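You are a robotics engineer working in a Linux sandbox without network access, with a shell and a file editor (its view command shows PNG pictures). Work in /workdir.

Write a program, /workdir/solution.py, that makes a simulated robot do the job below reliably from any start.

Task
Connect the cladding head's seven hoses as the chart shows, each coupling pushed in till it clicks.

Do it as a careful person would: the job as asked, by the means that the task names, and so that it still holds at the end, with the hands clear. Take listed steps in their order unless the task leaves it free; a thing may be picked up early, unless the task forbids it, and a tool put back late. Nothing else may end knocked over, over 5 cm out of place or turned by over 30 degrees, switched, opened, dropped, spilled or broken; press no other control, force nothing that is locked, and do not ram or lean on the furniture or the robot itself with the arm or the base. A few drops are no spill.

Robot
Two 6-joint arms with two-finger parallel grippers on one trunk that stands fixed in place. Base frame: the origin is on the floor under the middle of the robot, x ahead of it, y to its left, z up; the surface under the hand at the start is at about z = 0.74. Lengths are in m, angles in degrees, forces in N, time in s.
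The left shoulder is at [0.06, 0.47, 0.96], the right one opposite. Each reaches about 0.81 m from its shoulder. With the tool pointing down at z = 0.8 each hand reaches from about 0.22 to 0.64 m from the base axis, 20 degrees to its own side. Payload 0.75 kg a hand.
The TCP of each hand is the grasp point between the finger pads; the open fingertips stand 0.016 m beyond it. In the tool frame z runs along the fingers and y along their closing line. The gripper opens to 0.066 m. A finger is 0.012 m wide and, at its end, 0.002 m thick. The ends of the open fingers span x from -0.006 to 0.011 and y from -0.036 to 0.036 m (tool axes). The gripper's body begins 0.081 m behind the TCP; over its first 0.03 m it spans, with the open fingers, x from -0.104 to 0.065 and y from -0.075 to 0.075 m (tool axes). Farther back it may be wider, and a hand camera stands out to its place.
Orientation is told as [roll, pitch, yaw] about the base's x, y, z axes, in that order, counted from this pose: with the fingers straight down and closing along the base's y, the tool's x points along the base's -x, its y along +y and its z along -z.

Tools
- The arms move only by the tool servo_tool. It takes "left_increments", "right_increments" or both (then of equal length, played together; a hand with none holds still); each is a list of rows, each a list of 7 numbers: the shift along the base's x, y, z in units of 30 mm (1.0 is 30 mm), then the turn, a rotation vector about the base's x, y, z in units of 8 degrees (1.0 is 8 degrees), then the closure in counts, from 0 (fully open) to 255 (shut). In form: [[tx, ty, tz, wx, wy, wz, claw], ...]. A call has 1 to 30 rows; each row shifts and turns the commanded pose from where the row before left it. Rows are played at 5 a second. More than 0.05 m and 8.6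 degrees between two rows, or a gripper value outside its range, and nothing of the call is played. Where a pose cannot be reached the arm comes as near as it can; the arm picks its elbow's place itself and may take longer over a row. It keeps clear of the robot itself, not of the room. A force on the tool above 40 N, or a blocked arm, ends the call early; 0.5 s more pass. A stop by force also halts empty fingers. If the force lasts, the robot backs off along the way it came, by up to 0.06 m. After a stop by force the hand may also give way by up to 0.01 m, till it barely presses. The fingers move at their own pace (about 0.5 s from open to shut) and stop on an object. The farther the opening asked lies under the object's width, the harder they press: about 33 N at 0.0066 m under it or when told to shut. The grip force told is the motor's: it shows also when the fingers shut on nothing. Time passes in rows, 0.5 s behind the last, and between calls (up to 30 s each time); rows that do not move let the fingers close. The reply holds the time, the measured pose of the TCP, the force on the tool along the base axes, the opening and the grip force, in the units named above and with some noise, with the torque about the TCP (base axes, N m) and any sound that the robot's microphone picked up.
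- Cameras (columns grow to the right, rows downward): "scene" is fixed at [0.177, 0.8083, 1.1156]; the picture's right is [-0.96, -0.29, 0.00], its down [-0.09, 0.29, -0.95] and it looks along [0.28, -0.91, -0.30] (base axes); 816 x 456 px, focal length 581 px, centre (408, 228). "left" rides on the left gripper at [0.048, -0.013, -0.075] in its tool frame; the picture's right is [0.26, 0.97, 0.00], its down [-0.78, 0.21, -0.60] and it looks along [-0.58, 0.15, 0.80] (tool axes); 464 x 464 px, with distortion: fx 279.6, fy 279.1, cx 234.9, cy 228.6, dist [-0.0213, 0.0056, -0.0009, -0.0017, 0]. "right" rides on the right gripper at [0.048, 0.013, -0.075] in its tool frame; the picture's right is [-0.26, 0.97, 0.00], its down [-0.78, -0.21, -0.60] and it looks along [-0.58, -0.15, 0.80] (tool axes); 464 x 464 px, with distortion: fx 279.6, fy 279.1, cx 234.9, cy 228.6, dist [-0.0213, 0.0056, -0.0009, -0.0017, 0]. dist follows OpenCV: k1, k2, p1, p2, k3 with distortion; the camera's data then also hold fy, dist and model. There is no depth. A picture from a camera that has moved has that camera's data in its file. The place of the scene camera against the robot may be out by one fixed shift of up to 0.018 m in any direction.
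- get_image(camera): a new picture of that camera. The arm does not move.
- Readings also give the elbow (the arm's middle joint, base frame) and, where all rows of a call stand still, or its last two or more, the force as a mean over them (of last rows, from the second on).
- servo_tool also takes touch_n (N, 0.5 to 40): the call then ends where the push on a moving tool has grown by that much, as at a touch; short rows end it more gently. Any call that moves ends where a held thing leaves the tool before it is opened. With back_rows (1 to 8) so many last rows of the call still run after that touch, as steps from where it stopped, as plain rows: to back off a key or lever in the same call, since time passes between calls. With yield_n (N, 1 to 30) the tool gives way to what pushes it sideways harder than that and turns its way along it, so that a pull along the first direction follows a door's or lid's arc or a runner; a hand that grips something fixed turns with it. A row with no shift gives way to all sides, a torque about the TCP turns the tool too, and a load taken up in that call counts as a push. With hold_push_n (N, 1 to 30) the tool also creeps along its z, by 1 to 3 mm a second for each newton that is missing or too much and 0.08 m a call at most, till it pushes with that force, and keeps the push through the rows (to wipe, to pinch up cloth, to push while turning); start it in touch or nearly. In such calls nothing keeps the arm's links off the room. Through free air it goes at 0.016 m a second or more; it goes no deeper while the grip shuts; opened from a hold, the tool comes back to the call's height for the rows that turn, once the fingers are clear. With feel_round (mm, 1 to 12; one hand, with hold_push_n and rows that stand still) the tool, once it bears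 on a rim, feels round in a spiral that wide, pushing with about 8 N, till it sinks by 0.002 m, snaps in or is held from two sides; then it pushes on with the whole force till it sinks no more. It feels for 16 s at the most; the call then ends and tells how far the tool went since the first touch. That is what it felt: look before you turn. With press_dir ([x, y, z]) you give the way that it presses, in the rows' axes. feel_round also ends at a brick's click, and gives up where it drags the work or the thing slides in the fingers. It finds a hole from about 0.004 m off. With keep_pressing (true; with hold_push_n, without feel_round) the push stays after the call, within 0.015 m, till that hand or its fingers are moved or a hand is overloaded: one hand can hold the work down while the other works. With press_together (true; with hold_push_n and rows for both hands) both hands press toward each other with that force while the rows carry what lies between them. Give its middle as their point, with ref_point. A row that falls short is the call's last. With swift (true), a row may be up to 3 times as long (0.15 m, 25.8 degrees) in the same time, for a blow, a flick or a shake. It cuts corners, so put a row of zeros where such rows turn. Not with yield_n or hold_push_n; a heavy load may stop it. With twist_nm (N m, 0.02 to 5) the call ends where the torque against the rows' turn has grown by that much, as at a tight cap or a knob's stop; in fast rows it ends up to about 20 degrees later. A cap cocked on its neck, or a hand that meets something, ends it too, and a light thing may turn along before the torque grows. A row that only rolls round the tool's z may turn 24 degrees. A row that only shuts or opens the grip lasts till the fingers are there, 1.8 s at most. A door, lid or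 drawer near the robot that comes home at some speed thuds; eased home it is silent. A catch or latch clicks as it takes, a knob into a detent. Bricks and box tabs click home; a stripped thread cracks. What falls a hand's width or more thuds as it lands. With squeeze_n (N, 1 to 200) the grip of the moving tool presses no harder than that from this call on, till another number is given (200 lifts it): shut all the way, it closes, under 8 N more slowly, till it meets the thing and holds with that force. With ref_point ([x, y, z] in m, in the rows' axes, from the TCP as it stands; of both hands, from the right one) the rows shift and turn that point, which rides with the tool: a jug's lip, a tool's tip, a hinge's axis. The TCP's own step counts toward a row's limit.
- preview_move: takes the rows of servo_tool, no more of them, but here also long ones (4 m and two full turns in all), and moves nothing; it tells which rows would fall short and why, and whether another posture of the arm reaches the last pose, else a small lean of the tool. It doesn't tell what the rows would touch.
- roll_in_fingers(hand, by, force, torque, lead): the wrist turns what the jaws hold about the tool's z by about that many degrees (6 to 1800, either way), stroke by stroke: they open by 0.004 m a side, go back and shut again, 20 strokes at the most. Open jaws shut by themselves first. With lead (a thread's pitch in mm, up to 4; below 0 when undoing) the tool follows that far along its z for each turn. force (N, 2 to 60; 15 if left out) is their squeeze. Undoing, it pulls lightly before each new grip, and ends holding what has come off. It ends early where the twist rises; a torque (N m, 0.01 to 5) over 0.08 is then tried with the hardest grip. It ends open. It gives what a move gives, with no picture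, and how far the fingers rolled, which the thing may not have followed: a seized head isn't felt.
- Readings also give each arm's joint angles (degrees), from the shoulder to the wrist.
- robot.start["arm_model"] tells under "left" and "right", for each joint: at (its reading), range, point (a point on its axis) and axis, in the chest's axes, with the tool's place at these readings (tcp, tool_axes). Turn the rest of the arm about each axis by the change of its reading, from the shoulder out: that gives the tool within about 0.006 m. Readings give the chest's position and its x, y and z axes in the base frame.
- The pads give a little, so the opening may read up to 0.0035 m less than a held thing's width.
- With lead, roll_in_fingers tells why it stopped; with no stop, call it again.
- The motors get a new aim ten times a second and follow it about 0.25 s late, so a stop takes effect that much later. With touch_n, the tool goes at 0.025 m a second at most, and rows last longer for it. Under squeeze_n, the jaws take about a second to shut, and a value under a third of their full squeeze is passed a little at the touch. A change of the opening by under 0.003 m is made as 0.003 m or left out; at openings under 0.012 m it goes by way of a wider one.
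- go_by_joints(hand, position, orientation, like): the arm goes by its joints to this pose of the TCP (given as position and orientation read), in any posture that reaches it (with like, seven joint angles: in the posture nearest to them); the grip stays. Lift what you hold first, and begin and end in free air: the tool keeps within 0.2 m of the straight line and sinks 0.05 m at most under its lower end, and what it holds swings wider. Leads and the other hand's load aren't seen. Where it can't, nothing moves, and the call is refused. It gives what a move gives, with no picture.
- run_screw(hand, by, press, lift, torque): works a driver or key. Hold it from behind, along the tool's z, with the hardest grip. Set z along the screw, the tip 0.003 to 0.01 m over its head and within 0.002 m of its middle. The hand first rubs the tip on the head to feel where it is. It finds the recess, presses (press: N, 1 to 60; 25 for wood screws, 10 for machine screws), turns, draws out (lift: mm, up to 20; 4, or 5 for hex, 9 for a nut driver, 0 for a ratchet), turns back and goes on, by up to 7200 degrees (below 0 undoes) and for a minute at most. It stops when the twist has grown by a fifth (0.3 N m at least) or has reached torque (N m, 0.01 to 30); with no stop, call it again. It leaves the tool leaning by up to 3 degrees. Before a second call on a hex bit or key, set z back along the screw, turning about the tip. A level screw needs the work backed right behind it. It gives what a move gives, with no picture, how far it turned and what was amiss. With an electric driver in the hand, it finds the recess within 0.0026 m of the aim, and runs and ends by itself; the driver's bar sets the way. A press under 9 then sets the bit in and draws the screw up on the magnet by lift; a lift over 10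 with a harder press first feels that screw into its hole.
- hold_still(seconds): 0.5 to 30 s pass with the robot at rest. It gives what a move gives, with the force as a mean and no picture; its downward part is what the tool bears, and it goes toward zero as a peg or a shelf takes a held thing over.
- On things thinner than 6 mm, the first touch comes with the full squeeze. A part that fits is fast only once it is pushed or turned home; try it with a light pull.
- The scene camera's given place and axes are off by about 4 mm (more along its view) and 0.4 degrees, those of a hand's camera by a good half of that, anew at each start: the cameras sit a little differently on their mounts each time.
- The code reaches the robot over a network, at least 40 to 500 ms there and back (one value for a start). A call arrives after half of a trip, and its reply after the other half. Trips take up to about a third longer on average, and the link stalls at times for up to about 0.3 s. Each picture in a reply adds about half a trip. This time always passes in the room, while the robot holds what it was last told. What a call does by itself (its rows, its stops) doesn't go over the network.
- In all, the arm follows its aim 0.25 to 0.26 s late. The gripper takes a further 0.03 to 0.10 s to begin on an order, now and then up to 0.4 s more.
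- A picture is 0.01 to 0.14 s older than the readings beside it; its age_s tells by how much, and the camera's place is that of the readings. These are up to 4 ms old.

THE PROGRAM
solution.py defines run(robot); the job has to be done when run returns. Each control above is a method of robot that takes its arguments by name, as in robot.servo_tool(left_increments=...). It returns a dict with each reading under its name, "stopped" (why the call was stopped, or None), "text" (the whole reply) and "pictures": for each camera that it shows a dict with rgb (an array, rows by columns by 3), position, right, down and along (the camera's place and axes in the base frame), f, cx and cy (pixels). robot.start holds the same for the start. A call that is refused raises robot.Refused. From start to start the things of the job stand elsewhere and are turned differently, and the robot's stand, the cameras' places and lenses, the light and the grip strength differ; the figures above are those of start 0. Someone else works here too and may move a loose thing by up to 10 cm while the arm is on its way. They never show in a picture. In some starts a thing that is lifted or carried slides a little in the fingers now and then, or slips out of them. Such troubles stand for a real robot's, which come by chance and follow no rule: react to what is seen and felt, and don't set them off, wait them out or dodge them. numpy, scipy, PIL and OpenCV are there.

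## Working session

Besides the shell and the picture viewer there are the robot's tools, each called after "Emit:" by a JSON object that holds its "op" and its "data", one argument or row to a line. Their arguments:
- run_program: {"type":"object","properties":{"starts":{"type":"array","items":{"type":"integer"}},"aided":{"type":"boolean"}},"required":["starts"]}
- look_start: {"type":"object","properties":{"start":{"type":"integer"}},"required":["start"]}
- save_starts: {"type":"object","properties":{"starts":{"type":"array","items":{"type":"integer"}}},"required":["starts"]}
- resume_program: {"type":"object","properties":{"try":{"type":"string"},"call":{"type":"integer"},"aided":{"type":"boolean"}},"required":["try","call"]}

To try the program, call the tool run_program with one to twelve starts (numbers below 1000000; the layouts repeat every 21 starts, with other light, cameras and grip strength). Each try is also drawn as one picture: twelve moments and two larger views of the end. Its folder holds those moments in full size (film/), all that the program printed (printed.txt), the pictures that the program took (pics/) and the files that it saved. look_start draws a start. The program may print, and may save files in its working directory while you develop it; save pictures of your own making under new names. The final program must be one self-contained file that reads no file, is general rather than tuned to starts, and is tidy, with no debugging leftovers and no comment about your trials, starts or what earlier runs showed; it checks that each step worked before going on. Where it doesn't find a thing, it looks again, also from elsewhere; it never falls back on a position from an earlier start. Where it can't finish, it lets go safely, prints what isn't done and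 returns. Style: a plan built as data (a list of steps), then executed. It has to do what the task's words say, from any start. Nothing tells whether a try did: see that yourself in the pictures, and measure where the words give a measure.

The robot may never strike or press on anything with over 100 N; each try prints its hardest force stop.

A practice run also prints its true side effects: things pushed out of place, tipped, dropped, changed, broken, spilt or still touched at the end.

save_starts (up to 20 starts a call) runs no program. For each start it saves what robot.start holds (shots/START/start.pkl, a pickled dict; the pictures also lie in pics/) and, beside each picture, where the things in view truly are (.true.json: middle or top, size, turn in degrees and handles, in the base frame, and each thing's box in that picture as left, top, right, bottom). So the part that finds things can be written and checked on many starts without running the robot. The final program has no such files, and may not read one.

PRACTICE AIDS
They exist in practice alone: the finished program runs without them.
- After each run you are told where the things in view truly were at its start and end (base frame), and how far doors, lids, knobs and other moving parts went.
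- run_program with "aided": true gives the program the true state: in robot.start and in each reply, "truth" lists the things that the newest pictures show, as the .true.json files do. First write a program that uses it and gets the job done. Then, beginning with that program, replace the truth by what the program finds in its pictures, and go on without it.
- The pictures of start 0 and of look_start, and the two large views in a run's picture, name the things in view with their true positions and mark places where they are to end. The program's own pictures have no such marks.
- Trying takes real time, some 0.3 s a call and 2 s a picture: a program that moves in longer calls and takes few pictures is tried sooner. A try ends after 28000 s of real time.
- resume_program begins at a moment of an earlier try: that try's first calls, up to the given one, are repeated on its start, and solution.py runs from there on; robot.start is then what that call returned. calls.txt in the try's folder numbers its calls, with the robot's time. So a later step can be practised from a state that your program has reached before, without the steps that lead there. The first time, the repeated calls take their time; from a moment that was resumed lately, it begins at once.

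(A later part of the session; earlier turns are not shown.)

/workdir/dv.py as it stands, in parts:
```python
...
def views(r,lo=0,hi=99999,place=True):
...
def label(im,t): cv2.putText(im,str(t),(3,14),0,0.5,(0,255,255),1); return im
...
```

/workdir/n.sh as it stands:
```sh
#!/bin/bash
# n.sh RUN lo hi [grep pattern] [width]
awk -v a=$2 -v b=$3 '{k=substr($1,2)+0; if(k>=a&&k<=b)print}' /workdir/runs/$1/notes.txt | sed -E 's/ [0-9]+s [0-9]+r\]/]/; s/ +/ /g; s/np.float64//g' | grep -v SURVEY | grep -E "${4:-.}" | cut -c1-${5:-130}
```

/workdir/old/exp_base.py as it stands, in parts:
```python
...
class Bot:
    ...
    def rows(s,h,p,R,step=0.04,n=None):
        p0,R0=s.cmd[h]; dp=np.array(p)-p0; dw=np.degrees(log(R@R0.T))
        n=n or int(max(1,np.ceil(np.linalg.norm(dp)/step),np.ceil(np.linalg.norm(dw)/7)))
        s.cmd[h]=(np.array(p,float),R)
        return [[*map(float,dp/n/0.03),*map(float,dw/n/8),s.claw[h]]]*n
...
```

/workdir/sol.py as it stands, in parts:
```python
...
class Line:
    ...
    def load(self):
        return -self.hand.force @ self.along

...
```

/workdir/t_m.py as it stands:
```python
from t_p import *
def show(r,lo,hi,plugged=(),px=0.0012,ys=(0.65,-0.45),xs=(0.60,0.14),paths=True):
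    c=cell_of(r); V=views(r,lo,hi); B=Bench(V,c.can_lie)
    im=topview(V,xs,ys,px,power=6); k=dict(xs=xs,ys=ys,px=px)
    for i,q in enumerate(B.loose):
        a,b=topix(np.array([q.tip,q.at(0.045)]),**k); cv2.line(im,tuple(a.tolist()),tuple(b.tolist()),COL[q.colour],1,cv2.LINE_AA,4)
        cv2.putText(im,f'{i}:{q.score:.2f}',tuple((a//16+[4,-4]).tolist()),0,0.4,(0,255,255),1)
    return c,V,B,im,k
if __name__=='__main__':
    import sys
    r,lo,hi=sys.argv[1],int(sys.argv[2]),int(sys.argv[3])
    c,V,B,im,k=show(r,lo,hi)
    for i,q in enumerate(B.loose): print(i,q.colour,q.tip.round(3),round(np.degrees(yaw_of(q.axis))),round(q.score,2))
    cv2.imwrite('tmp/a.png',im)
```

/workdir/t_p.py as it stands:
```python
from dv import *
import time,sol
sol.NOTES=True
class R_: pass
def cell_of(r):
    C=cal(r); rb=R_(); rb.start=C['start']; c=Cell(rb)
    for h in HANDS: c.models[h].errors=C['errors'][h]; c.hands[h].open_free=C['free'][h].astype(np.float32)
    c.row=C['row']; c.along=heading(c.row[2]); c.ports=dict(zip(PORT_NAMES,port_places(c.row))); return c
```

Emit:
{"op": "run_program", "data": {
  "starts": [5,12,13,16,18,14,15,10,20,1,2,3],
  "aided": true
}}

```text
start 5: the program ran to its end; ended at 984 s after 931 calls; force stops 0; side effects: none; picture: runs/029_start5/film.png
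truly, at the start (base frame, m): white hose middle [0.388, 0.263, 0.744]; white hose coupling middle [0.512, 0.288, 0.747], turned -91.0 degrees; white hose coupling middle [0.511, 0.234, 0.747], turned -91.0 degrees; white hose middle [0.387, 0.147, 0.744]; white hose coupling middle [0.513, 0.154, 0.747], turned -99.0 degrees; white hose coupling middle [0.504, 0.101, 0.747], turned -99.0 degrees; white hose middle [0.369, -0.139, 0.749]; white hose coupling middle [0.472, -0.064, 0.747], turned -65.0 degrees; white hose coupling middle [0.491, -0.113, 0.747], turned -65.0 degrees; white hose middle [0.278, -0.345, 0.745]; white hose coupling middle [0.389, -0.285, 0.747], turned -72.0 degrees; white hose coupling middle [0.397, -0.319, 0.747], turned -65.0 degrees; blue hose middle [0.387, -0.152, 0.744]; blue hose coupling middle [0.507, -0.191, 0.747], turned -120.0 degrees; blue hose coupling middle [0.48, -0.238, 0.747], turned -120.0 degrees; red hose middle [0.319, -0.411, 0.746]
truly, at the end (base frame, m): white hose middle [0.416, 0.023, 0.761]; white hose coupling middle [0.532, 0.106, 0.778], turned -89.0 degrees; white hose coupling middle [0.532, -0.062, 0.778], turned -91.0 degrees; white hose middle [0.428, 0.096, 0.76]; white hose coupling middle [0.533, 0.22, 0.778], turned -89.0 degrees; white hose coupling middle [0.533, -0.024, 0.778], turned -91.0 degrees; white hose middle [0.436, 0.04, 0.76]; white hose coupling middle [0.533, 0.182, 0.778], turned -89.0 degrees; white hose coupling middle [0.532, -0.1, 0.778], turned -92.0 degrees; white hose middle [0.414, 0.078, 0.762]; white hose coupling middle [0.533, 0.144, 0.778], turned -89.0 degrees; white hose coupling middle [0.533, 0.014, 0.778], turned -90.0 degrees; blue hose middle [0.416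, -0.222, 0.762]; blue hose coupling middle [0.533, -0.138, 0.778], turned -89.0 degrees; blue hose coupling middle [0.533, -0.306, 0.778], turned -91.0 degrees; red hose middle [0.416, -0.26, 0.763]
All seven hoses are connected.

start 12: the program ran to its end; ended at 1325 s after 1018 calls; force stops 0; side effects: none; picture: runs/029_start12/film.png
truly, at the start (base frame, m): white hose middle [0.27, 0.323, 0.744]; white hose coupling middle [0.396, 0.323, 0.747], turned -102.0 degrees; white hose coupling middle [0.385, 0.27, 0.747], turned -102.0 degrees; white hose middle [0.373, 0.246, 0.748]; white hose coupling middle [0.483, 0.299, 0.747], turned -73.0 degrees; white hose coupling middle [0.499, 0.247, 0.747], turned -73.0 degrees; white hose middle [0.342, -0.074, 0.744]; white hose coupling middle [0.429, 0.017, 0.747], turned -56.0 degrees; white hose coupling middle [0.459, -0.027, 0.747], turned -56.0 degrees; white hose middle [0.388, -0.199, 0.749]; white hose coupling middle [0.514, -0.178, 0.747], turned -93.0 degrees; white hose coupling middle [0.507, -0.245, 0.747], turned -96.0 degrees; blue hose middle [0.401, -0.186, 0.749]; blue hose coupling middle [0.486, -0.092, 0.747], turned -53.0 degrees; blue hose coupling middle [0.517, -0.138, 0.747], turned -56.0 degrees; red hose middle [0.317, -0.26, 0.747]
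truly, at the end (base frame, m): white hose middle [0.416, 0.121, 0.763]; white hose coupling middle [0.533, 0.206, 0.778], turned -89.0 degrees; white hose coupling middle [0.533, 0.039, 0.778], turned -92.0 degrees; white hose middle [0.436, 0.141, 0.76]; white hose coupling middle [0.533, 0.282, 0.778], turned -88.0 degrees; white hose coupling middle [0.533, 0.001, 0.778], turned -92.0 degrees; white hose middle [0.427, 0.199, 0.76]; white hose coupling middle [0.533, 0.32, 0.778], turned -88.0 degrees; white hose coupling middle [0.532, 0.077, 0.778], turned -92.0 degrees; white hose middle [0.414, 0.177, 0.762]; white hose coupling middle [0.533, 0.244, 0.778], turned -90.0 degrees; white hose coupling middle [0.533, 0.114, 0.778], turned -90.0 degrees; blue hose middle [0.416, -0.121, 0.763]; blue hose coupling middle [0.533, -0.038, 0.778], turned -89.0 degrees; blue hose coupling middle [0.533, -0.205, 0.778], turned -91.0 degrees; red hose middle [0.416, -0.16, 0.767]
All seven hoses are connected.

start 13: the program ran to its end; ended at 1034 s after 942 calls; force stops 0; side effects: none; picture: runs/029_start13/film.png
truly, at the start (base frame, m): white hose middle [0.3, 0.319, 0.744]; white hose coupling middle [0.424, 0.336, 0.747], turned -94.0 degrees; white hose coupling middle [0.42, 0.282, 0.747], turned -94.0 degrees; white hose middle [0.291, 0.233, 0.744]; white hose coupling middle [0.415, 0.207, 0.747], turned -115.0 degrees; white hose coupling middle [0.392, 0.158, 0.747], turned -115.0 degrees; white hose middle [0.334, -0.072, 0.744]; white hose coupling middle [0.455, -0.039, 0.747], turned -87.0 degrees; white hose coupling middle [0.458, -0.093, 0.747], turned -87.0 degrees; white hose middle [0.281, -0.307, 0.746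]; white hose coupling middle [0.387, -0.246, 0.747], turned -71.0 degrees; white hose coupling middle [0.402, -0.277, 0.747], turned -65.0 degrees; blue hose middle [0.381, -0.24, 0.744]; blue hose coupling middle [0.493, -0.18, 0.747], turned -75.0 degrees; blue hose coupling middle [0.506, -0.233, 0.747], turned -73.0 degrees; red hose middle [0.394, -0.336, 0.746]
truly, at the end (base frame, m): white hose middle [0.416, 0.071, 0.764]; white hose coupling middle [0.533, 0.156, 0.778], turned -89.0 degrees; white hose coupling middle [0.532, -0.012, 0.778], turned -91.0 degrees; white hose middle [0.428, 0.147, 0.76]; white hose coupling middle [0.533, 0.27, 0.778], turned -89.0 degrees; white hose coupling middle [0.533, 0.027, 0.778], turned -92.0 degrees; white hose middle [0.436, 0.091, 0.761]; white hose coupling middle [0.533, 0.232, 0.778], turned -88.0 degrees; white hose coupling middle [0.533, -0.049, 0.778], turned -92.0 degrees; white hose middle [0.413, 0.128, 0.764]; white hose coupling middle [0.533, 0.194, 0.778], turned -89.0 degrees; white hose coupling middle [0.533, 0.064, 0.778], turned -90.0 degrees; blue hose middle [0.417, -0.172, 0.762]; blue hose coupling middle [0.533, -0.088, 0.778], turned -90.0 degrees; blue hose coupling middle [0.533, -0.256, 0.778], turned -91.0 degrees; red hose middle [0.416, -0.21, 0.766]
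All seven hoses are connected.

start 16: the program ran to its end; ended at 1028 s after 928 calls; force stops 0; side effects: none; picture: runs/029_start16/film.png
truly, at the start (base frame, m): white hose middle [0.345, 0.279, 0.744]; white hose coupling middle [0.452, 0.345, 0.747], turned -71.0 degrees; white hose coupling middle [0.47, 0.294, 0.747], turned -71.0 degrees; white hose middle [0.284, 0.188, 0.744]; white hose coupling middle [0.393, 0.25, 0.747], turned -73.0 degrees; white hose coupling middle [0.409, 0.198, 0.747], turned -73.0 degrees; white hose middle [0.328, 0.029, 0.744]; white hose coupling middle [0.454, 0.02, 0.747], turned -106.0 degrees; white hose coupling middle [0.439, -0.03, 0.747], turned -105.0 degrees; white hose middle [0.337, -0.192, 0.744]; white hose coupling middle [0.463, -0.182, 0.747], turned -98.0 degrees; white hose coupling middle [0.455, -0.236, 0.747], turned -98.0 degrees; blue hose middle [0.382, -0.075, 0.744]; blue hose coupling middle [0.503, -0.041, 0.747], turned -86.0 degrees; blue hose coupling middle [0.506, -0.094, 0.747], turned -86.0 degrees; red hose middle [0.286, -0.395, 0.744]
truly, at the end (base frame, m): white hose middle [0.438, 0.14, 0.759]; white hose coupling middle [0.533, 0.282, 0.778], turned -89.0 degrees; white hose coupling middle [0.533, 0.001, 0.778], turned -92.0 degrees; white hose middle [0.417, 0.121, 0.76]; white hose coupling middle [0.533, 0.206, 0.778], turned -89.0 degrees; white hose coupling middle [0.533, 0.038, 0.778], turned -90.0 degrees; white hose middle [0.427, 0.198, 0.76]; white hose coupling middle [0.533, 0.32, 0.778], turned -88.0 degrees; white hose coupling middle [0.533, 0.077, 0.778], turned -92.0 degrees; white hose middle [0.413, 0.179, 0.764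]; white hose coupling middle [0.533, 0.244, 0.778], turned -89.0 degrees; white hose coupling middle [0.533, 0.114, 0.777], turned -89.0 degrees; blue hose middle [0.417, -0.121, 0.761]; blue hose coupling middle [0.533, -0.038, 0.778], turned -89.0 degrees; blue hose coupling middle [0.533, -0.206, 0.778], turned -90.0 degrees; red hose middle [0.416, -0.169, 0.77]
All seven hoses are connected.

start 18: the program ran to its end; ended at 1225 s after 942 calls; force stops 0; side effects: none; picture: runs/029_start18/film.png
truly, at the start (base frame, m): white hose middle [0.311, 0.457, 0.746]; white hose coupling middle [0.415, 0.386, 0.747], turned 70.0 degrees; white hose coupling middle [0.441, 0.45, 0.747], turned 75.0 degrees; white hose middle [0.33, 0.292, 0.744]; white hose coupling middle [0.451, 0.263, 0.747], turned -115.0 degrees; white hose coupling middle [0.43, 0.214, 0.747], turned -116.0 degrees; white hose middle [0.35, -0.008, 0.744]; white hose coupling middle [0.473, 0.02, 0.747], turned -90.0 degrees; white hose coupling middle [0.473, -0.034, 0.747], turned -90.0 degrees; white hose middle [0.288, -0.252, 0.745]; white hose coupling middle [0.39, -0.176, 0.747], turned -64.0 degrees; white hose coupling middle [0.413, -0.233, 0.747], turned -69.0 degrees; blue hose middle [0.388, -0.166, 0.744]; blue hose coupling middle [0.494, -0.098, 0.747], turned -70.0 degrees; blue hose coupling middle [0.513, -0.149, 0.747], turned -70.0 degrees; red hose middle [0.375, -0.334, 0.744]
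truly, at the end (base frame, m): white hose middle [0.416, 0.123, 0.766]; white hose coupling middle [0.532, 0.038, 0.778], turned 88.0 degrees; white hose coupling middle [0.532, 0.206, 0.778], turned 90.0 degrees; white hose middle [0.427, 0.199, 0.76]; white hose coupling middle [0.533, 0.32, 0.778], turned -88.0 degrees; white hose coupling middle [0.532, 0.077, 0.778], turned -92.0 degrees; white hose middle [0.437, 0.14, 0.76]; white hose coupling middle [0.533, 0.001, 0.778], turned -92.0 degrees; white hose middle [0.418, 0.174, 0.779]; white hose coupling middle [0.533, 0.114, 0.778], turned -79.0 degrees; blue hose middle [0.417, -0.121, 0.76]; blue hose coupling middle [0.532, -0.038, 0.778], turned -89.0 degrees; red hose middle [0.416, -0.159, 0.763]; red hose coupling middle [0.533, -0.076, 0.778], turned -91.0 degrees; green hose middle [0.432, -0.199, 0.761]; green hose coupling middle [0.533, -0.282, 0.778], turned -92.0 degrees
All seven hoses are connected.

start 14: the program ran to its end; ended at 1455 s after 1162 calls; force stops 0; side effects: none; picture: runs/029_start14/film.png
truly, at the start (base frame, m): white hose middle [0.33, 0.326, 0.745]; white hose coupling middle [0.452, 0.36, 0.747], turned -85.0 degrees; white hose coupling middle [0.452, 0.32, 0.747], turned -80.0 degrees; white hose middle [0.336, 0.27, 0.745]; white hose coupling middle [0.457, 0.23, 0.747], turned -119.0 degrees; white hose coupling middle [0.428, 0.187, 0.747], turned -120.0 degrees; white hose middle [0.368, 0.031, 0.745]; white hose coupling middle [0.488, 0.019, 0.747], turned -108.0 degrees; white hose coupling middle [0.486, -0.012, 0.747], turned -100.0 degrees; white hose middle [0.348, -0.181, 0.744]; white hose coupling middle [0.473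, -0.168, 0.747], turned -96.0 degrees; white hose coupling middle [0.467, -0.221, 0.747], turned -96.0 degrees; blue hose middle [0.303, -0.096, 0.744]; blue hose coupling middle [0.424, -0.065, 0.747], turned -88.0 degrees; blue hose coupling middle [0.426, -0.119, 0.747], turned -88.0 degrees; red hose middle [0.277, -0.4, 0.744]
truly, at the end (base frame, m): white hose middle [0.427, 0.197, 0.761]; white hose coupling middle [0.533, 0.32, 0.778], turned -88.0 degrees; white hose coupling middle [0.533, 0.077, 0.778], turned -92.0 degrees; white hose middle [0.416, 0.121, 0.763]; white hose coupling middle [0.533, 0.206, 0.778], turned -89.0 degrees; white hose coupling middle [0.532, 0.039, 0.778], turned -92.0 degrees; white hose middle [0.436, 0.141, 0.762]; white hose coupling middle [0.533, 0.282, 0.778], turned -88.0 degrees; white hose coupling middle [0.533, 0.001, 0.778], turned -92.0 degrees; white hose middle [0.425, 0.18, 0.768]; white hose coupling middle [0.533, 0.115, 0.778], turned -92.0 degrees; white hose coupling middle [0.533, 0.244, 0.778], turned -90.0 degrees; blue hose middle [0.417, -0.121, 0.761]; blue hose coupling middle [0.533, -0.038, 0.778], turned -89.0 degrees; blue hose coupling middle [0.533, -0.206, 0.778], turned -91.0 degrees; red hose middle [0.416, -0.163, 0.764]
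All seven hoses are connected.

start 15: the program ran to its end; ended at 1036 s after 999 calls; force stops 0; side effects: none; picture: runs/029_start15/film.png
truly, at the start (base frame, m): white hose middle [0.26, 0.344, 0.744]; white hose coupling middle [0.385, 0.325, 0.747], turned -111.0 degrees; white hose coupling middle [0.365, 0.275, 0.747], turned -111.0 degrees; white hose middle [0.365, 0.249, 0.746]; white hose coupling middle [0.486, 0.268, 0.747], turned -90.0 degrees; white hose coupling middle [0.486, 0.214, 0.747], turned -90.0 degrees; white hose middle [0.3, -0.01, 0.744]; white hose coupling middle [0.424, 0.009, 0.747], turned -94.0 degrees; white hose coupling middle [0.421, -0.045, 0.747], turned -94.0 degrees; white hose middle [0.303, -0.222, 0.744]; white hose coupling middle [0.422, -0.181, 0.747], turned -83.0 degrees; white hose coupling middle [0.428, -0.234, 0.747], turned -83.0 degrees; blue hose middle [0.389, -0.081, 0.748]; blue hose coupling middle [0.487, -0.002, 0.747], turned -63.0 degrees; blue hose coupling middle [0.511, -0.051, 0.747], turned -63.0 degrees; red hose middle [0.408, -0.367, 0.744]
truly, at the end (base frame, m): white hose middle [0.417, 0.121, 0.763]; white hose coupling middle [0.533, 0.038, 0.778], turned -91.0 degrees; white hose middle [0.436, 0.143, 0.758]; white hose coupling middle [0.533, 0.0, 0.777], turned -92.0 degrees; white hose middle [0.428, 0.198, 0.76]; white hose coupling middle [0.533, 0.076, 0.778], turned -91.0 degrees; white hose middle [0.413, 0.177, 0.765]; white hose coupling middle [0.533, 0.114, 0.778], turned -88.0 degrees; blue hose middle [0.417, -0.121, 0.766]; blue hose coupling middle [0.533, -0.038, 0.778], turned -90.0 degrees; blue hose coupling middle [0.533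, -0.206, 0.778], turned -91.0 degrees; red hose middle [0.416, -0.159, 0.764]; red hose coupling middle [0.532, -0.076, 0.778], turned -90.0 degrees; red hose coupling middle [0.533, -0.244, 0.778], turned -90.0 degrees; green hose middle [0.416, -0.197, 0.76]; green hose coupling middle [0.533, -0.114, 0.778], turned -88.0 degrees
All seven hoses are connected.

start 10: the program ran to its end; ended at 1921 s after 1277 calls; force stops 0; side effects: none; picture: runs/029_start10/film.png
truly, at the start (base frame, m): white hose middle [0.356, 0.267, 0.744]; white hose coupling middle [0.48, 0.243, 0.747], turned -113.0 degrees; white hose coupling middle [0.458, 0.193, 0.747], turned -113.0 degrees; white hose middle [0.271, 0.171, 0.744]; white hose coupling middle [0.394, 0.145, 0.747], turned -115.0 degrees; white hose coupling middle [0.372, 0.095, 0.747], turned -115.0 degrees; white hose middle [0.349, -0.113, 0.744]; white hose coupling middle [0.464, -0.064, 0.747], turned -80.0 degrees; white hose coupling middle [0.474, -0.117, 0.747], turned -80.0 degrees; white hose middle [0.325, -0.382, 0.744]; white hose coupling middle [0.417, -0.295, 0.747], turned -61.0 degrees; white hose coupling middle [0.445, -0.341, 0.747], turned -57.0 degrees; blue hose middle [0.371, -0.273, 0.744]; blue hose coupling middle [0.469, -0.195, 0.747], turned -64.0 degrees; blue hose coupling middle [0.493, -0.243, 0.747], turned -64.0 degrees; red hose middle [0.3, -0.469, 0.745]
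truly, at the end (base frame, m): white hose middle [0.427, 0.092, 0.76]; white hose coupling middle [0.533, 0.219, 0.778], turned -88.0 degrees; white hose coupling middle [0.532, -0.024, 0.778], turned -92.0 degrees; white hose middle [0.417, 0.023, 0.76]; white hose coupling middle [0.533, 0.106, 0.778], turned -88.0 degrees; white hose coupling middle [0.533, -0.062, 0.778], turned -91.0 degrees; white hose middle [0.436, 0.04, 0.76]; white hose coupling middle [0.533, 0.181, 0.778], turned -88.0 degrees; white hose coupling middle [0.532, -0.1, 0.778], turned -92.0 degrees; white hose middle [0.425, 0.077, 0.768]; white hose coupling middle [0.533, 0.144, 0.778], turned 92.0 degrees; white hose coupling middle [0.533, 0.014, 0.778], turned 90.0 degrees; blue hose middle [0.417, -0.222, 0.761]; blue hose coupling middle [0.533, -0.138, 0.778], turned -89.0 degrees; blue hose coupling middle [0.533, -0.306, 0.778], turned -91.0 degrees; red hose middle [0.416, -0.26, 0.766]
All seven hoses are connected.

start 20: the program ran to its end; ended at 1052 s after 983 calls; force stops 0; side effects: none; picture: runs/029_start20/film.png
truly, at the start (base frame, m): white hose middle [0.287, 0.423, 0.744]; white hose coupling middle [0.413, 0.418, 0.747], turned -105.0 degrees; white hose coupling middle [0.399, 0.366, 0.747], turned -105.0 degrees; white hose middle [0.35, 0.258, 0.744]; white hose coupling middle [0.469, 0.297, 0.747], turned -84.0 degrees; white hose coupling middle [0.475, 0.243, 0.747], turned -84.0 degrees; white hose middle [0.338, 0.046, 0.744]; white hose coupling middle [0.463, 0.066, 0.747], turned -93.0 degrees; white hose coupling middle [0.459, 0.012, 0.747], turned -93.0 degrees; white hose middle [0.359, -0.169, 0.744];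 white hose coupling middle [0.484, -0.154, 0.747], turned -96.0 degrees; white hose coupling middle [0.478, -0.208, 0.747], turned -96.0 degrees; blue hose middle [0.308, -0.042, 0.744]; blue hose coupling middle [0.434, -0.039, 0.747], turned -101.0 degrees; blue hose coupling middle [0.424, -0.092, 0.747], turned -101.0 degrees; red hose middle [0.3, -0.294, 0.744]
truly, at the end (base frame, m): white hose middle [0.428, 0.247, 0.76]; white hose coupling middle [0.533, 0.127, 0.778], turned -91.0 degrees; white hose middle [0.437, 0.191, 0.76]; white hose coupling middle [0.533, 0.332, 0.778], turned -89.0 degrees; white hose coupling middle [0.533, 0.051, 0.778], turned -92.0 degrees; white hose middle [0.417, 0.172, 0.761]; white hose coupling middle [0.533, 0.256, 0.778], turned -90.0 degrees; white hose coupling middle [0.533, 0.089, 0.778], turned -91.0 degrees; white hose middle [0.413, 0.229, 0.763]; white hose coupling middle [0.533, 0.294, 0.778], turned -89.0 degrees; white hose coupling middle [0.533, 0.164, 0.778], turned -90.0 degrees; blue hose middle [0.416, -0.071, 0.766]; blue hose coupling middle [0.533, 0.012, 0.778], turned -88.0 degrees; blue hose coupling middle [0.533, -0.156, 0.778], turned -91.0 degrees; red hose middle [0.416, -0.109, 0.764]; red hose coupling middle [0.533, -0.026, 0.778], turned -89.0 degrees
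All seven hoses are connected.

start 1: the program ran to its end; ended at 1106 s after 1053 calls; force stops 1, the hardest at 40 N; side effects: none; picture: runs/029_start1/film.png
truly, at the start (base frame, m): white hose middle [0.296, 0.316, 0.745]; white hose coupling middle [0.386, 0.388, 0.749], turned 138.0 degrees; white hose coupling middle [0.414, 0.352, 0.747], turned 102.0 degrees; white hose middle [0.375, 0.238, 0.744]; white hose coupling middle [0.501, 0.239, 0.747], turned -101.0 degrees; white hose coupling middle [0.489, 0.186, 0.747], turned -102.0 degrees; white hose middle [0.297, 0.02, 0.744]; white hose coupling middle [0.42, 0.049, 0.747], turned -89.0 degrees; white hose coupling middle [0.421, -0.005, 0.747], turned -89.0 degrees; white hose middle [0.317, -0.174, 0.744]; white hose coupling middle [0.437, -0.21, 0.747], turned -119.0 degrees; white hose coupling middle [0.411, -0.257, 0.747], turned -119.0 degrees; blue hose middle [0.365, -0.069, 0.744]; blue hose coupling middle [0.489, -0.046, 0.747], turned -92.0 degrees; blue hose coupling middle [0.487, -0.1, 0.747], turned -92.0 degrees; red hose middle [0.39, -0.306, 0.744]
truly, at the end (base frame, m): white hose middle [0.428, 0.199, 0.762]; white hose coupling middle [0.533, 0.077, 0.778], turned 88.0 degrees; white hose coupling middle [0.533, 0.32, 0.778], turned 91.0 degrees; white hose middle [0.436, 0.141, 0.76]; white hose coupling middle [0.532, 0.282, 0.778], turned -88.0 degrees; white hose coupling middle [0.533, 0.001, 0.778], turned -92.0 degrees; white hose middle [0.416, 0.122, 0.762]; white hose coupling middle [0.533, 0.206, 0.778], turned -89.0 degrees; white hose coupling middle [0.532, 0.038, 0.778], turned -90.0 degrees; white hose middle [0.413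, 0.177, 0.763]; white hose coupling middle [0.533, 0.244, 0.778], turned -90.0 degrees; white hose coupling middle [0.532, 0.114, 0.778], turned -90.0 degrees; blue hose middle [0.416, -0.121, 0.763]; blue hose coupling middle [0.533, -0.038, 0.778], turned -89.0 degrees; blue hose coupling middle [0.532, -0.205, 0.778], turned -91.0 degrees; red hose middle [0.417, -0.166, 0.763]
All seven hoses are connected.

start 2: the program ran to its end; ended at 1068 s after 987 calls; force stops 0; side effects: none; picture: runs/029_start2/film.png
truly, at the start (base frame, m): white hose middle [0.321, 0.402, 0.744]; white hose coupling middle [0.416, 0.484, 0.747], turned -62.0 degrees; white hose coupling middle [0.442, 0.437, 0.747], turned -62.0 degrees; white hose middle [0.285, 0.325, 0.746]; white hose coupling middle [0.399, 0.353, 0.749], turned 114.0 degrees; white hose coupling middle [0.408, 0.323, 0.747], turned 82.0 degrees; white hose middle [0.386, 0.06, 0.744]; white hose coupling middle [0.502, 0.109, 0.747], turned -78.0 degrees; white hose coupling middle [0.513, 0.056, 0.747], turned -81.0 degrees; white hose middle [0.384, -0.172, 0.744]; white hose coupling middle [0.474, -0.085, 0.747], turned -58.0 degrees; white hose coupling middle [0.503, -0.131, 0.747], turned -58.0 degrees; blue hose middle [0.309, -0.026, 0.744]; blue hose coupling middle [0.427, 0.006, 0.747], turned -88.0 degrees; blue hose coupling middle [0.434, -0.024, 0.747], turned -78.0 degrees; red hose middle [0.429, -0.313, 0.744]
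truly, at the end (base frame, m): white hose middle [0.427, 0.297, 0.76]; white hose coupling middle [0.533, 0.419, 0.778], turned -88.0 degrees; white hose coupling middle [0.533, 0.176, 0.778], turned -92.0 degrees; white hose middle [0.417, 0.223, 0.763]; white hose coupling middle [0.533, 0.138, 0.778], turned 89.0 degrees; white hose coupling middle [0.533, 0.306, 0.778], turned 91.0 degrees; white hose middle [0.437, 0.241, 0.76]; white hose coupling middle [0.533, 0.382, 0.778], turned -88.0 degrees; white hose coupling middle [0.533, 0.101, 0.778], turned -92.0 degrees; white hose middle [0.424, 0.277, 0.771]; white hose coupling middle [0.533, 0.214, 0.778], turned -89.0 degrees; white hose coupling middle [0.533, 0.344, 0.778], turned -89.0 degrees; blue hose middle [0.417, -0.022, 0.761]; blue hose coupling middle [0.533, 0.062, 0.778], turned -89.0 degrees; blue hose coupling middle [0.533, -0.106, 0.778], turned -91.0 degrees; red hose middle [0.416, -0.058, 0.763]
All seven hoses are connected.

start 3: the program ran to its end; ended at 1277 s after 1118 calls; force stops 0; side effects: none; picture: runs/029_start3/film.png
truly, at the start (base frame, m): white hose middle [0.372, 0.37, 0.744]; white hose coupling middle [0.467, 0.445, 0.747], turned -57.0 degrees; white hose coupling middle [0.497, 0.399, 0.747], turned -57.0 degrees; white hose middle [0.325, 0.282, 0.745]; white hose coupling middle [0.424, 0.359, 0.747], turned -62.0 degrees; white hose coupling middle [0.429, 0.339, 0.747], turned -46.0 degrees; white hose middle [0.307, 0.074, 0.744]; white hose coupling middle [0.424, 0.112, 0.747], turned -82.0 degrees; white hose coupling middle [0.426, 0.097, 0.747], turned -68.0 degrees; white hose middle [0.361, -0.063, 0.744]; white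 hose coupling middle [0.488, -0.084, 0.747], turned -117.0 degrees; white hose coupling middle [0.463, -0.132, 0.747], turned -118.0 degrees; blue hose middle [0.282, -0.033, 0.749]; blue hose coupling middle [0.4, -0.008, 0.747], turned 111.0 degrees; blue hose coupling middle [0.4, -0.035, 0.747], turned 79.0 degrees; red hose middle [0.278, -0.239, 0.744]
truly, at the end (base frame, m): white hose middle [0.437, 0.246, 0.76]; white hose coupling middle [0.533, 0.382, 0.778], turned -88.0 degrees; white hose coupling middle [0.532, 0.101, 0.778], turned -92.0 degrees; white hose middle [0.428, 0.297, 0.763]; white hose coupling middle [0.533, 0.176, 0.778], turned 89.0 degrees; white hose coupling middle [0.533, 0.42, 0.778], turned 91.0 degrees; white hose middle [0.417, 0.222, 0.761]; white hose coupling middle [0.533, 0.306, 0.778], turned -89.0 degrees; white hose coupling middle [0.533, 0.139, 0.778], turned -91.0 degrees; white hose middle [0.414, 0.272, 0.763]; white hose coupling middle [0.533, 0.344, 0.778], turned -90.0 degrees; white hose coupling middle [0.533, 0.214, 0.778], turned -91.0 degrees; blue hose middle [0.417, -0.022, 0.764]; blue hose coupling middle [0.533, -0.105, 0.778], turned 89.0 degrees; blue hose coupling middle [0.533, 0.062, 0.778], turned 90.0 degrees; red hose middle [0.416, -0.059, 0.764]
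All seven hoses are connected.
```

```bash
cd /workdir && cat t_end.py && python3 t_end.py 029 && for d in runs/029*; do echo "== $d entries: $(grep -c 'entered? True' $d/notes.txt) ok / $(grep -c 'entered? False' $d/notes.txt) no"; grep -E "TROUBLE|AGAIN|SHIFT|EMPTY|>> stopped|thud|heard: [^s]" $d/notes.txt | sed -E 's/ [0-9]+s [0-9]+r\]/]/' | cut -c1-130; done
```

```text
import sys,glob,cv2,numpy as np
ims=[]
for d in sum([sorted(glob.glob(f'/workdir/runs/{a}*')) for a in sys.argv[1:]],[]):
    f=sorted(glob.glob(d+'/film/*.png'))[-1]; im=cv2.imread(f); print(f,im.shape)
    im=cv2.resize(im,None,fx=470/im.shape[1],fy=470/im.shape[1],interpolation=cv2.INTER_AREA); cv2.putText(im,d.split('/')[-1],(3,14),0,0.5,(0,255,255),1); ims.append(im)
ims+=[ims[0]*0]*(-len(ims)%3)
cv2.imwrite('tmp/a.png',np.vstack([np.hstack(ims[i:i+3]) for i in range(0,len(ims),3)]))
/workdir/runs/029_start1/film/11_1106s.png (400, 640, 3)
/workdir/runs/029_start10/film/11_1921s.png (400, 640, 3)
/workdir/runs/029_start12/film/11_1325s.png (400, 640, 3)
/workdir/runs/029_start13/film/11_1034s.png (400, 640, 3)
/workdir/runs/029_start14/film/11_1455s.png (400, 640, 3)
/workdir/runs/029_start15/film/11_1036s.png (400, 640, 3)
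/workdir/runs/029_start16/film/11_1028s.png (400, 640, 3)
/workdir/runs/029_start18/film/11_1225s.png (400, 640, 3)
/workdir/runs/029_start2/film/11_1068s.png (400, 640, 3)
/workdir/runs/029_start20/film/11_1052s.png (400, 640, 3)
/workdir/runs/029_start3/film/11_1277s.png (400, 640, 3)
/workdir/runs/029_start5/film/11_984s.png (400, 640, 3)
== runs/029_start1 entries: 14 ok / 1 no
[561]    >> stopped in row 7 (right hand): the force on the tool passed its limit at 40 N (the readings are from after the stop); 
[561] TROUBLE stopped in row 7 (right hand): the force on the tool passed its limit at 40 N (the readings are from after the stop)
[566]    >> stopped in row 4 (right hand): the arm was blocked; the commanded pose is now the measured one ['stopped in row 4 (rig
[566] TROUBLE stopped in row 4 (right hand): the arm was blocked; the commanded pose is now the measured one
[567]    >> stopped in row 5 (right hand): the arm was blocked; the commanded pose is now the measured one ['stopped in row 5 (rig
[567] TROUBLE stopped in row 5 (right hand): the arm was blocked; the commanded pose is now the measured one
[857] TROUBLE no loose red coupling can be taken up
[881] SHIFT right [ 0.3269 -0.3006  0.756 ] 46
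== runs/029_start10 entries: 15 ok / 11 no
[380] TROUBLE the fingers met something on their way down
[416] TROUBLE the fingers met something on their way down
[649] TROUBLE the coupling has shifted too far in the fingers
[736]    >> stopped in row 5 (left hand): it sank and bears again, or is held from two sides; the commanded pose is now the measur
[761] TROUBLE the hose's free end can't be taken up
[844]    >> stopped in row 5 (left hand): it sank and bears again, or is held from two sides; the commanded pose is now the measur
[852] TROUBLE the coupling did not click
[855] EMPTY A
[940]    >> stopped in row 5 (left hand): it sank and bears again, or is held from two sides; the commanded pose is now the measur
[947] TROUBLE the coupling has shifted too far in the fingers
[953] EMPTY A
== runs/029_start12 entries: 14 ok / 1 no
[817]    >> stopped in row 3 (right hand): the held thing left the tool; the commanded pose is now the measured one ['stopped in r
[817] TROUBLE the coupling slipped out of the fingers
[914]    >> stopped in row 3 (right hand): the held thing left the tool; the commanded pose is now the measured one ['stopped in r
[914] TROUBLE the coupling slipped out of the fingers
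== runs/029_start13 entries: 14 ok / 1 no
== runs/029_start14 entries: 14 ok / 8 no
[454] TROUBLE the coupling has shifted too far in the fingers
[460] EMPTY C
[811]    >> stopped in row 5 (left hand): it sank and bears again, or is held from two sides; the commanded pose is now the measur
[817] TROUBLE the nipple did not go into the port
[823] EMPTY 3
== runs/029_start15 entries: 14 ok / 0 no
[202]    >> stopped in row 3 (left hand): the held thing left the tool; the commanded pose is now the measured one ['stopped in ro
[202] TROUBLE the coupling slipped out of the fingers
[730] TROUBLE the coupling can't be made out in the fingers
== runs/029_start16 entries: 14 ok / 0 no
== runs/029_start18 entries: 14 ok / 1 no
== runs/029_start2 entries: 14 ok / 3 no
[108]    >> stopped in row 5 (left hand): it sank and bears again, or is held from two sides; the commanded pose is now the measur
[429] TROUBLE the coupling has shifted too far in the fingers
== runs/029_start20 entries: 14 ok / 2 no
[438] TROUBLE the fingers can't get at the coupling
== runs/029_start3 entries: 15 ok / 1 no
[54]    >> None ['heard: thud']
[101] TROUBLE the fingers can't get at the coupling
[133] TROUBLE the fingers can't get at the coupling
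[165] TROUBLE the fingers can't get at the coupling
[191] AGAIN GAS 1
[207]    >> None ['heard: pop']
[218] TROUBLE the coupling has shifted too far in the fingers
== runs/029_start5 entries: 14 ok / 3 no
[524] TROUBLE the coupling has shifted too far in the fingers
[885]    >> stopped in row 5 (right hand): it sank and bears again, or is held from two sides; the commanded pose is now the measu
```

View /workdir/tmp/a.png

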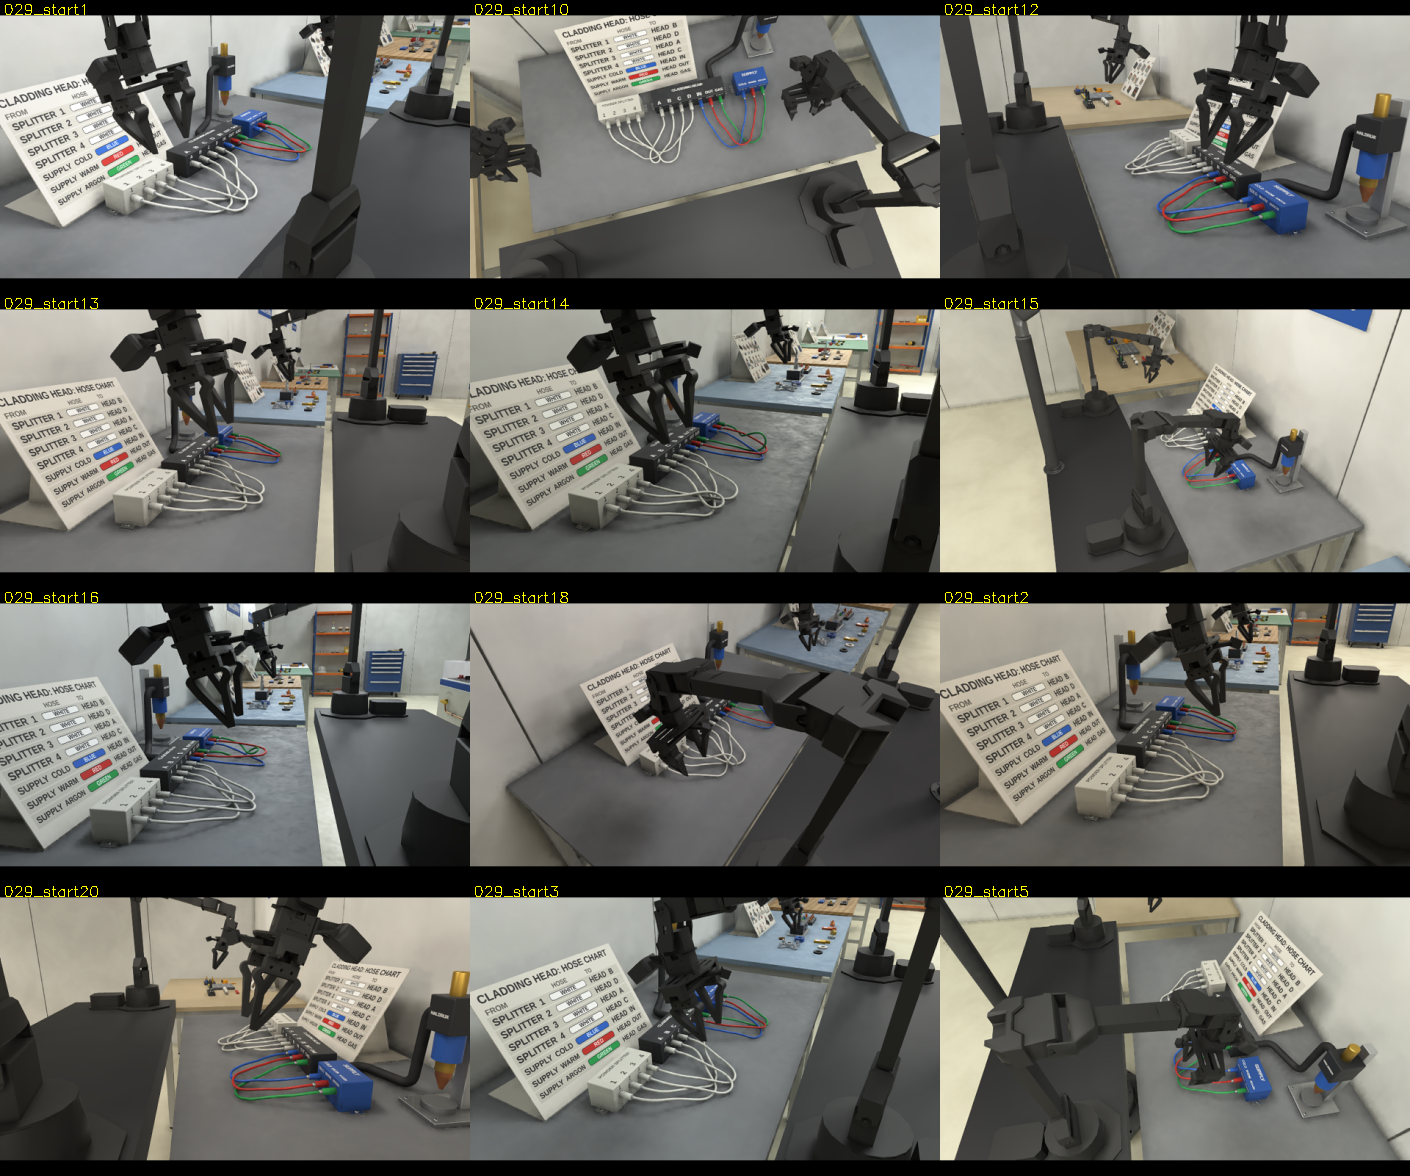

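```bash
cd /workdir && ./n.sh 029_start1 535 610 . 200; python3 - <<'E'
import pickle,numpy as np
L=[]
with open('/workdir/runs/029_start1/log.pkl','rb') as f:
    while True:
        try: L.append(pickle.load(f))
        except EOFError: break
for n,name,kw,r in L:
    if 552<=n<=572 and name=='servo_tool':
        h='left' if 'left_increments' in kw else 'right'; rows=np.array(kw[h+'_increments'])
        print(n,h,len(rows),(rows[:,:3].sum(0)*30).round(0),(rows[:,3:6].sum(0)*8).round(0),rows[-1,6],r[h+'_position'],r[h+'_orientation'],r[h+'_force'],r[h+'_joint angles'],r[h+'_elbow'])
        if r['stopped']: print('   ',r['text'][:100].replace('\n',' | '), r['left_position'])
E
```

```text
[536] PLUGGED C
[548] FIRST white A left side 1 curl 1 giver right cost 8.5 at [ 0.4428 -0.2741 0.7468] of 2
[550] close [ 0.4418 -0.2744 0.7468] -0.01 0.8
[552] close [ 0.4429 -0.2748 0.746 ] 0.02 0.75
[552] take right white [ 0.4417 -0.2743 0.7472] -41 slope 0.0 score 0.64 hold 0.03 0.015 0.015
[557] down [-0.3 -0.6 -0.2] [-2.8 -1.8 0.7]
[559] held 0.0125 [-29.4 -0.1 19.6] [-0.966 0. 0.26 ] 0.39 0.44
[561] >> stopped in row 7 (right hand): the force on the tool passed its limit at 40 N (the readings are from after the stop); the commanded pose is now the measured one ['stopped in row 7 (right hand
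[561] TROUBLE stopped in row 7 (right hand): the force on the tool passed its limit at 40 N (the readings are from after the stop); the commanded pose is now the measured one
[566] >> stopped in row 4 (right hand): the arm was blocked; the commanded pose is now the measured one ['stopped in row 4 (right hand): the arm was blocked; the commanded pose is now the measured one
[566] TROUBLE stopped in row 4 (right hand): the arm was blocked; the commanded pose is now the measured one
[567] >> stopped in row 5 (right hand): the arm was blocked; the commanded pose is now the measured one ['stopped in row 5 (right hand): the arm was blocked; the commanded pose is now the measured one
[567] TROUBLE stopped in row 5 (right hand): the arm was blocked; the commanded pose is now the measured one
[592] FIRST white 3 left side -1 curl -1 giver right cost 9.0 at [ 0.4311 -0.2266 0.747 ] of 2
[595] close [ 0.4315 -0.2263 0.7467] -0.01 0.95
[597] close [ 0.4313 -0.2265 0.7472] -0.01 0.94
[597] take right white [ 0.4313 -0.2265 0.7472] -11 slope -0.0 score 0.94 hold 0.03 0.015 0.015
[602] down [-0.7 -0.2 0.1] [-1.9 -1.6 0.9]
[604] held 0.0125 [-29.7 -0. 19.9] [-0.966 0.003 0.257] 0.83 0.96
553 right 1 [0. 0. 0.] [0. 0. 0.] 139.0 [0.4059, -0.2524, 0.797] [-3.8, -16.8, -34.4] [-1.3, -1.9, 0.1] [40.5, 27.2, 0.0, 107.8, -23.8, 46.9, 92.0] [0.2039, -0.3469, 1.2]
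554 right 2 [  3.  -0. -15.] [-0. -0.  0.] 139.0 [0.4067, -0.2519, 0.7822] [-4.1, -16.8, -34.1] [-1.7, -1.7, 1.4] [40.5, 29.3, 0.0, 107.6, -24.6, 45.3, 92.9] [0.2109, -0.3408, 1.192]
555 right 2 [ 3. -3. -9.] [ 0. -0. -0.] 139.0 [0.4112, -0.2546, 0.7725] [-3.7, -17.0, -34.2] [-1.5, -0.4, 1.5] [39.8, 30.8, 0.0, 107.6, -25.6, 43.5, 93.5] [0.217, -0.3388, 1.1869]
556 right 2 [ 1. -1. -7.] [ 0.  0. -0.] 139.0 [0.4123, -0.2556, 0.7649] [-3.6, -17.0, -34.1] [-1.9, -0.9, 1.4] [39.6, 31.9, 0.0, 107.6, -26.1, 42.4, 94.0] [0.2211, -0.337, 1.1828]
557 right 2 [ 0. -1. -4.] [-0.  0. -0.] 139.0 [0.4125, -0.2568, 0.7604] [-3.8, -17.0, -34.4] [-2.8, -1.8, 0.7] [39.5, 32.5, 0.0, 107.5, -26.3, 42.1, 94.4] [0.223, -0.336, 1.181]
558 right 1 [0. 0. 0.] [0. 0. 0.] 255.0 [0.4142, -0.256, 0.7602] [-3.3, -17.2, -34.5] [-0.6, -0.2, 0.4] [39.5, 32.6, 0.0, 107.5, -26.7, 41.6, 94.8] [0.2228, -0.3349, 1.1808]
560 right 3 [-11.  13.  68.] [ 1. -1. -0.] 255.0 [0.4027, -0.2491, 0.8171] [-3.5, -17.1, -35.1] [0.9, -0.3, -2.6] [41.2, 24.5, 0.0, 107.5, -23.0, 49.8, 92.1] [0.194, -0.3519, 1.208]
561 right 25 [-48. 128. 347.] [ -3. -23.  40.] 255.0 [0.4014, -0.2685, 0.8824] [-6.3, -18.2, -10.8] [1.5, 1.8, -5.0] [39.6, 12.2, 0.0, 112.3, -23.4, 51.2, 65.4] [0.1541, -0.393, 1.241]
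    clock: 599.1 | left_position: [0.3285, 0.4156, 0.9862] | left_orientation: [2.4, 20.5, 3.3] | left_force:  [0.3285, 0.4156, 0.9862]
562 right 3 [-25.  -0.   3.] [ 0. -1.  0.] 255.0 [0.3877, -0.2693, 0.8755] [-5.9, -18.8, -12.1] [21.9, 11.0, -17.5] [41.0, 11.1, 0.0, 115.6, -24.8, 49.4, 69.7] [0.1481, -0.394, 1.2429]
563 right 7 [  -9.   -1. -118.] [ 1.  6. 19.] 255.0 [0.3689, -0.2643, 0.7712] [-4.3, -13.7, 9.2] [0.8, 1.2, 1.2] [39.3, 22.5, 0.0, 123.8, -24.6, 26.1, 52.1] [0.1911, -0.362, 1.2141]
564 right 1 [0. 0. 0.] [0. 0. 0.] 155.0 [0.3688, -0.2641, 0.7701] [-4.2, -13.8, 9.3] [0.4, 0.0, 1.6] [39.3, 22.6, 0.0, 123.9, -24.8, 25.7, 52.1] [0.1921, -0.3621, 1.2139]
565 right 3 [-16.   2.  87.] [ 1. -1. -0.] 155.0 [0.374, -0.2813, 0.8492] [-4.1, -15.9, 5.1] [31.3, 3.8, -16.0] [37.4, 9.3, 0.0, 124.0, -19.9, 37.2, 47.8] [0.145, -0.405, 1.2469]
566 right 10 [-99. 234. 122.] [ 0. 28. -1.] 0.0 [0.4081, -0.2482, 0.8721] [-8.2, -6.7, -8.2] [1.9, -3.3, -2.5] [37.5, 19.8, 0.0, 101.0, -12.0, 60.9, 52.1] [0.185, -0.374, 1.222]
    clock: 605.6 | left_position: [0.3284, 0.4156, 0.9863] | left_orientation: [2.5, 20.5, 3.3] | left_force:  [0.3284, 0.4156, 0.9863]
567 right 8 [-133.  202.  103.] [ 6. 18. 12.] 0.0 [0.4212, -0.2127, 0.9007] [-7.9, -1.6, -14.9] [3.8, -1.1, -0.4] [38.2, 25.2, 0.0, 85.8, -6.2, 74.5, 55.0] [0.203, -0.358, 1.206]
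    clock: 607.1 | left_position: [0.3284, 0.4156, 0.9863] | left_orientation: [2.5, 20.5, 3.3] | left_force:  [0.3284, 0.4156, 0.9863]
568 right 8 [-146.  167.   74.] [ 6. 12. 18.] 0.0 [0.2688, -0.0408, 0.9733] [-3.2, 10.7, 5.3] [-2.2, -3.0, -1.3] [61.1, 31.4, 0.0, 61.5, 7.1, 95.8, 55.6] [0.1601, -0.2893, 1.1853]
570 right 4 [ 68. -79.  14.] [ 1. -7. -1.] 0.0 [0.3382, -0.1173, 0.9825] [-3.5, 5.0, 4.2] [1.7, 3.7, 0.7] [51.1, 22.9, 0.0, 73.2, 1.3, 89.9, 46.7] [0.168, -0.3361, 1.213]
572 right 4 [ -16. -110.   -3.] [-0. 14. -0.] 0.0 [0.3249, -0.2262, 0.9845] [-1.8, 18.0, 4.5] [1.8, 0.9, -1.0] [38.0, 12.2, 0.0, 90.6, 8.4, 93.4, 32.5] [0.1558, -0.395, 1.241]
```

```bash
cd /workdir && cat > t_v.py <<'E'
import sys
from t_m import *
ims=[]
for a in sys.argv[1:]:
    r,ns=a.split(':')
    for n in ns.split(','):
        v=views(r,int(n),int(n))[0]; ims.append(label(bgr(v).copy(),f'{r[4:]}:{n}'))
ims+=[ims[0]*0]*(-len(ims)%3)
cv2.imwrite('tmp/a.png',np.vstack([np.hstack(ims[i:i+3]) for i in range(0,len(ims),3)]))
E
ls runs/029_start1/v | sed -n '/054/,/0605/p' | tr '\n' ' '; python3 t_v.py 029_start1:550,552,559,573,575,577
```

```text
0541.pkl 0543.pkl 0544.pkl 0546.pkl 0548.pkl 0550.pkl 0552.pkl 0559.pkl 0569.pkl 0571.pkl 0573.pkl 0575.pkl 0577.pkl 0579.pkl 0582.pkl 0584.pkl 0586.pkl 0588.pkl 0590.pkl 0592.pkl 0595.pkl 0597.pkl 0604.pkl 0612.pkl 0614.pkl 0616.pkl 0618.pkl 0620.pkl 0622.pkl 0625.pkl 0627.pkl 0629.pkl 0631.pkl 0633.pkl 0635.pkl 0637.pkl 0639.pkl 0646.pkl 0653.pkl 0656.pkl 0666.pkl 0681.pkl 0683.pkl 0685.pkl 0686.pkl 0688.pkl 0690.pkl 0693.pkl 0695.pkl 0702.pkl 0708.pkl 0711.pkl 0721.pkl 0736.pkl 0738.pkl 0740.pkl 0741.pkl 0743.pkl 0745.pkl 0747.pkl 0749.pkl 0756.pkl 0763.pkl 0766.pkl 0776.pkl 0791.pkl 0793.pkl 0795.pkl 0796.pkl 0798.pkl 0800.pkl 0803.pkl 0805.pkl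 0812.pkl 0818.pkl 0821.pkl 0831.pkl 0848.pkl 0850.pkl 0852.pkl 0853.pkl 0855.pkl 0857.pkl 0858.pkl 0860.pkl 0862.pkl 0864.pkl 0866.pkl 0868.pkl 0871.pkl 0873.pkl 0875.pkl 0877.pkl 0879.pkl 0881.pkl 0894.pkl 0896.pkl 0898.pkl 0900.pkl 0902.pkl 0904.pkl 0907.pkl 0909.pkl 0911.pkl 0913.pkl 0915.pkl 0917.pkl 0920.pkl 0922.pkl 0929.pkl 0936.pkl 0939.pkl 0949.pkl 0966.pkl 0968.pkl 0970.pkl 0971.pkl 0973.pkl 0975.pkl 0978.pkl 0980.pkl 0987.pkl 0993.pkl 0996.pkl 1007.pkl 1025.pkl 1027.pkl 1029.pkl 1031.pkl 1033.pkl 1035.pkl 1037.pkl 1039.pkl 1042.pkl 1044.pkl 1046.pkl 1048.pkl 1050.pkl 1052.pkl 
```

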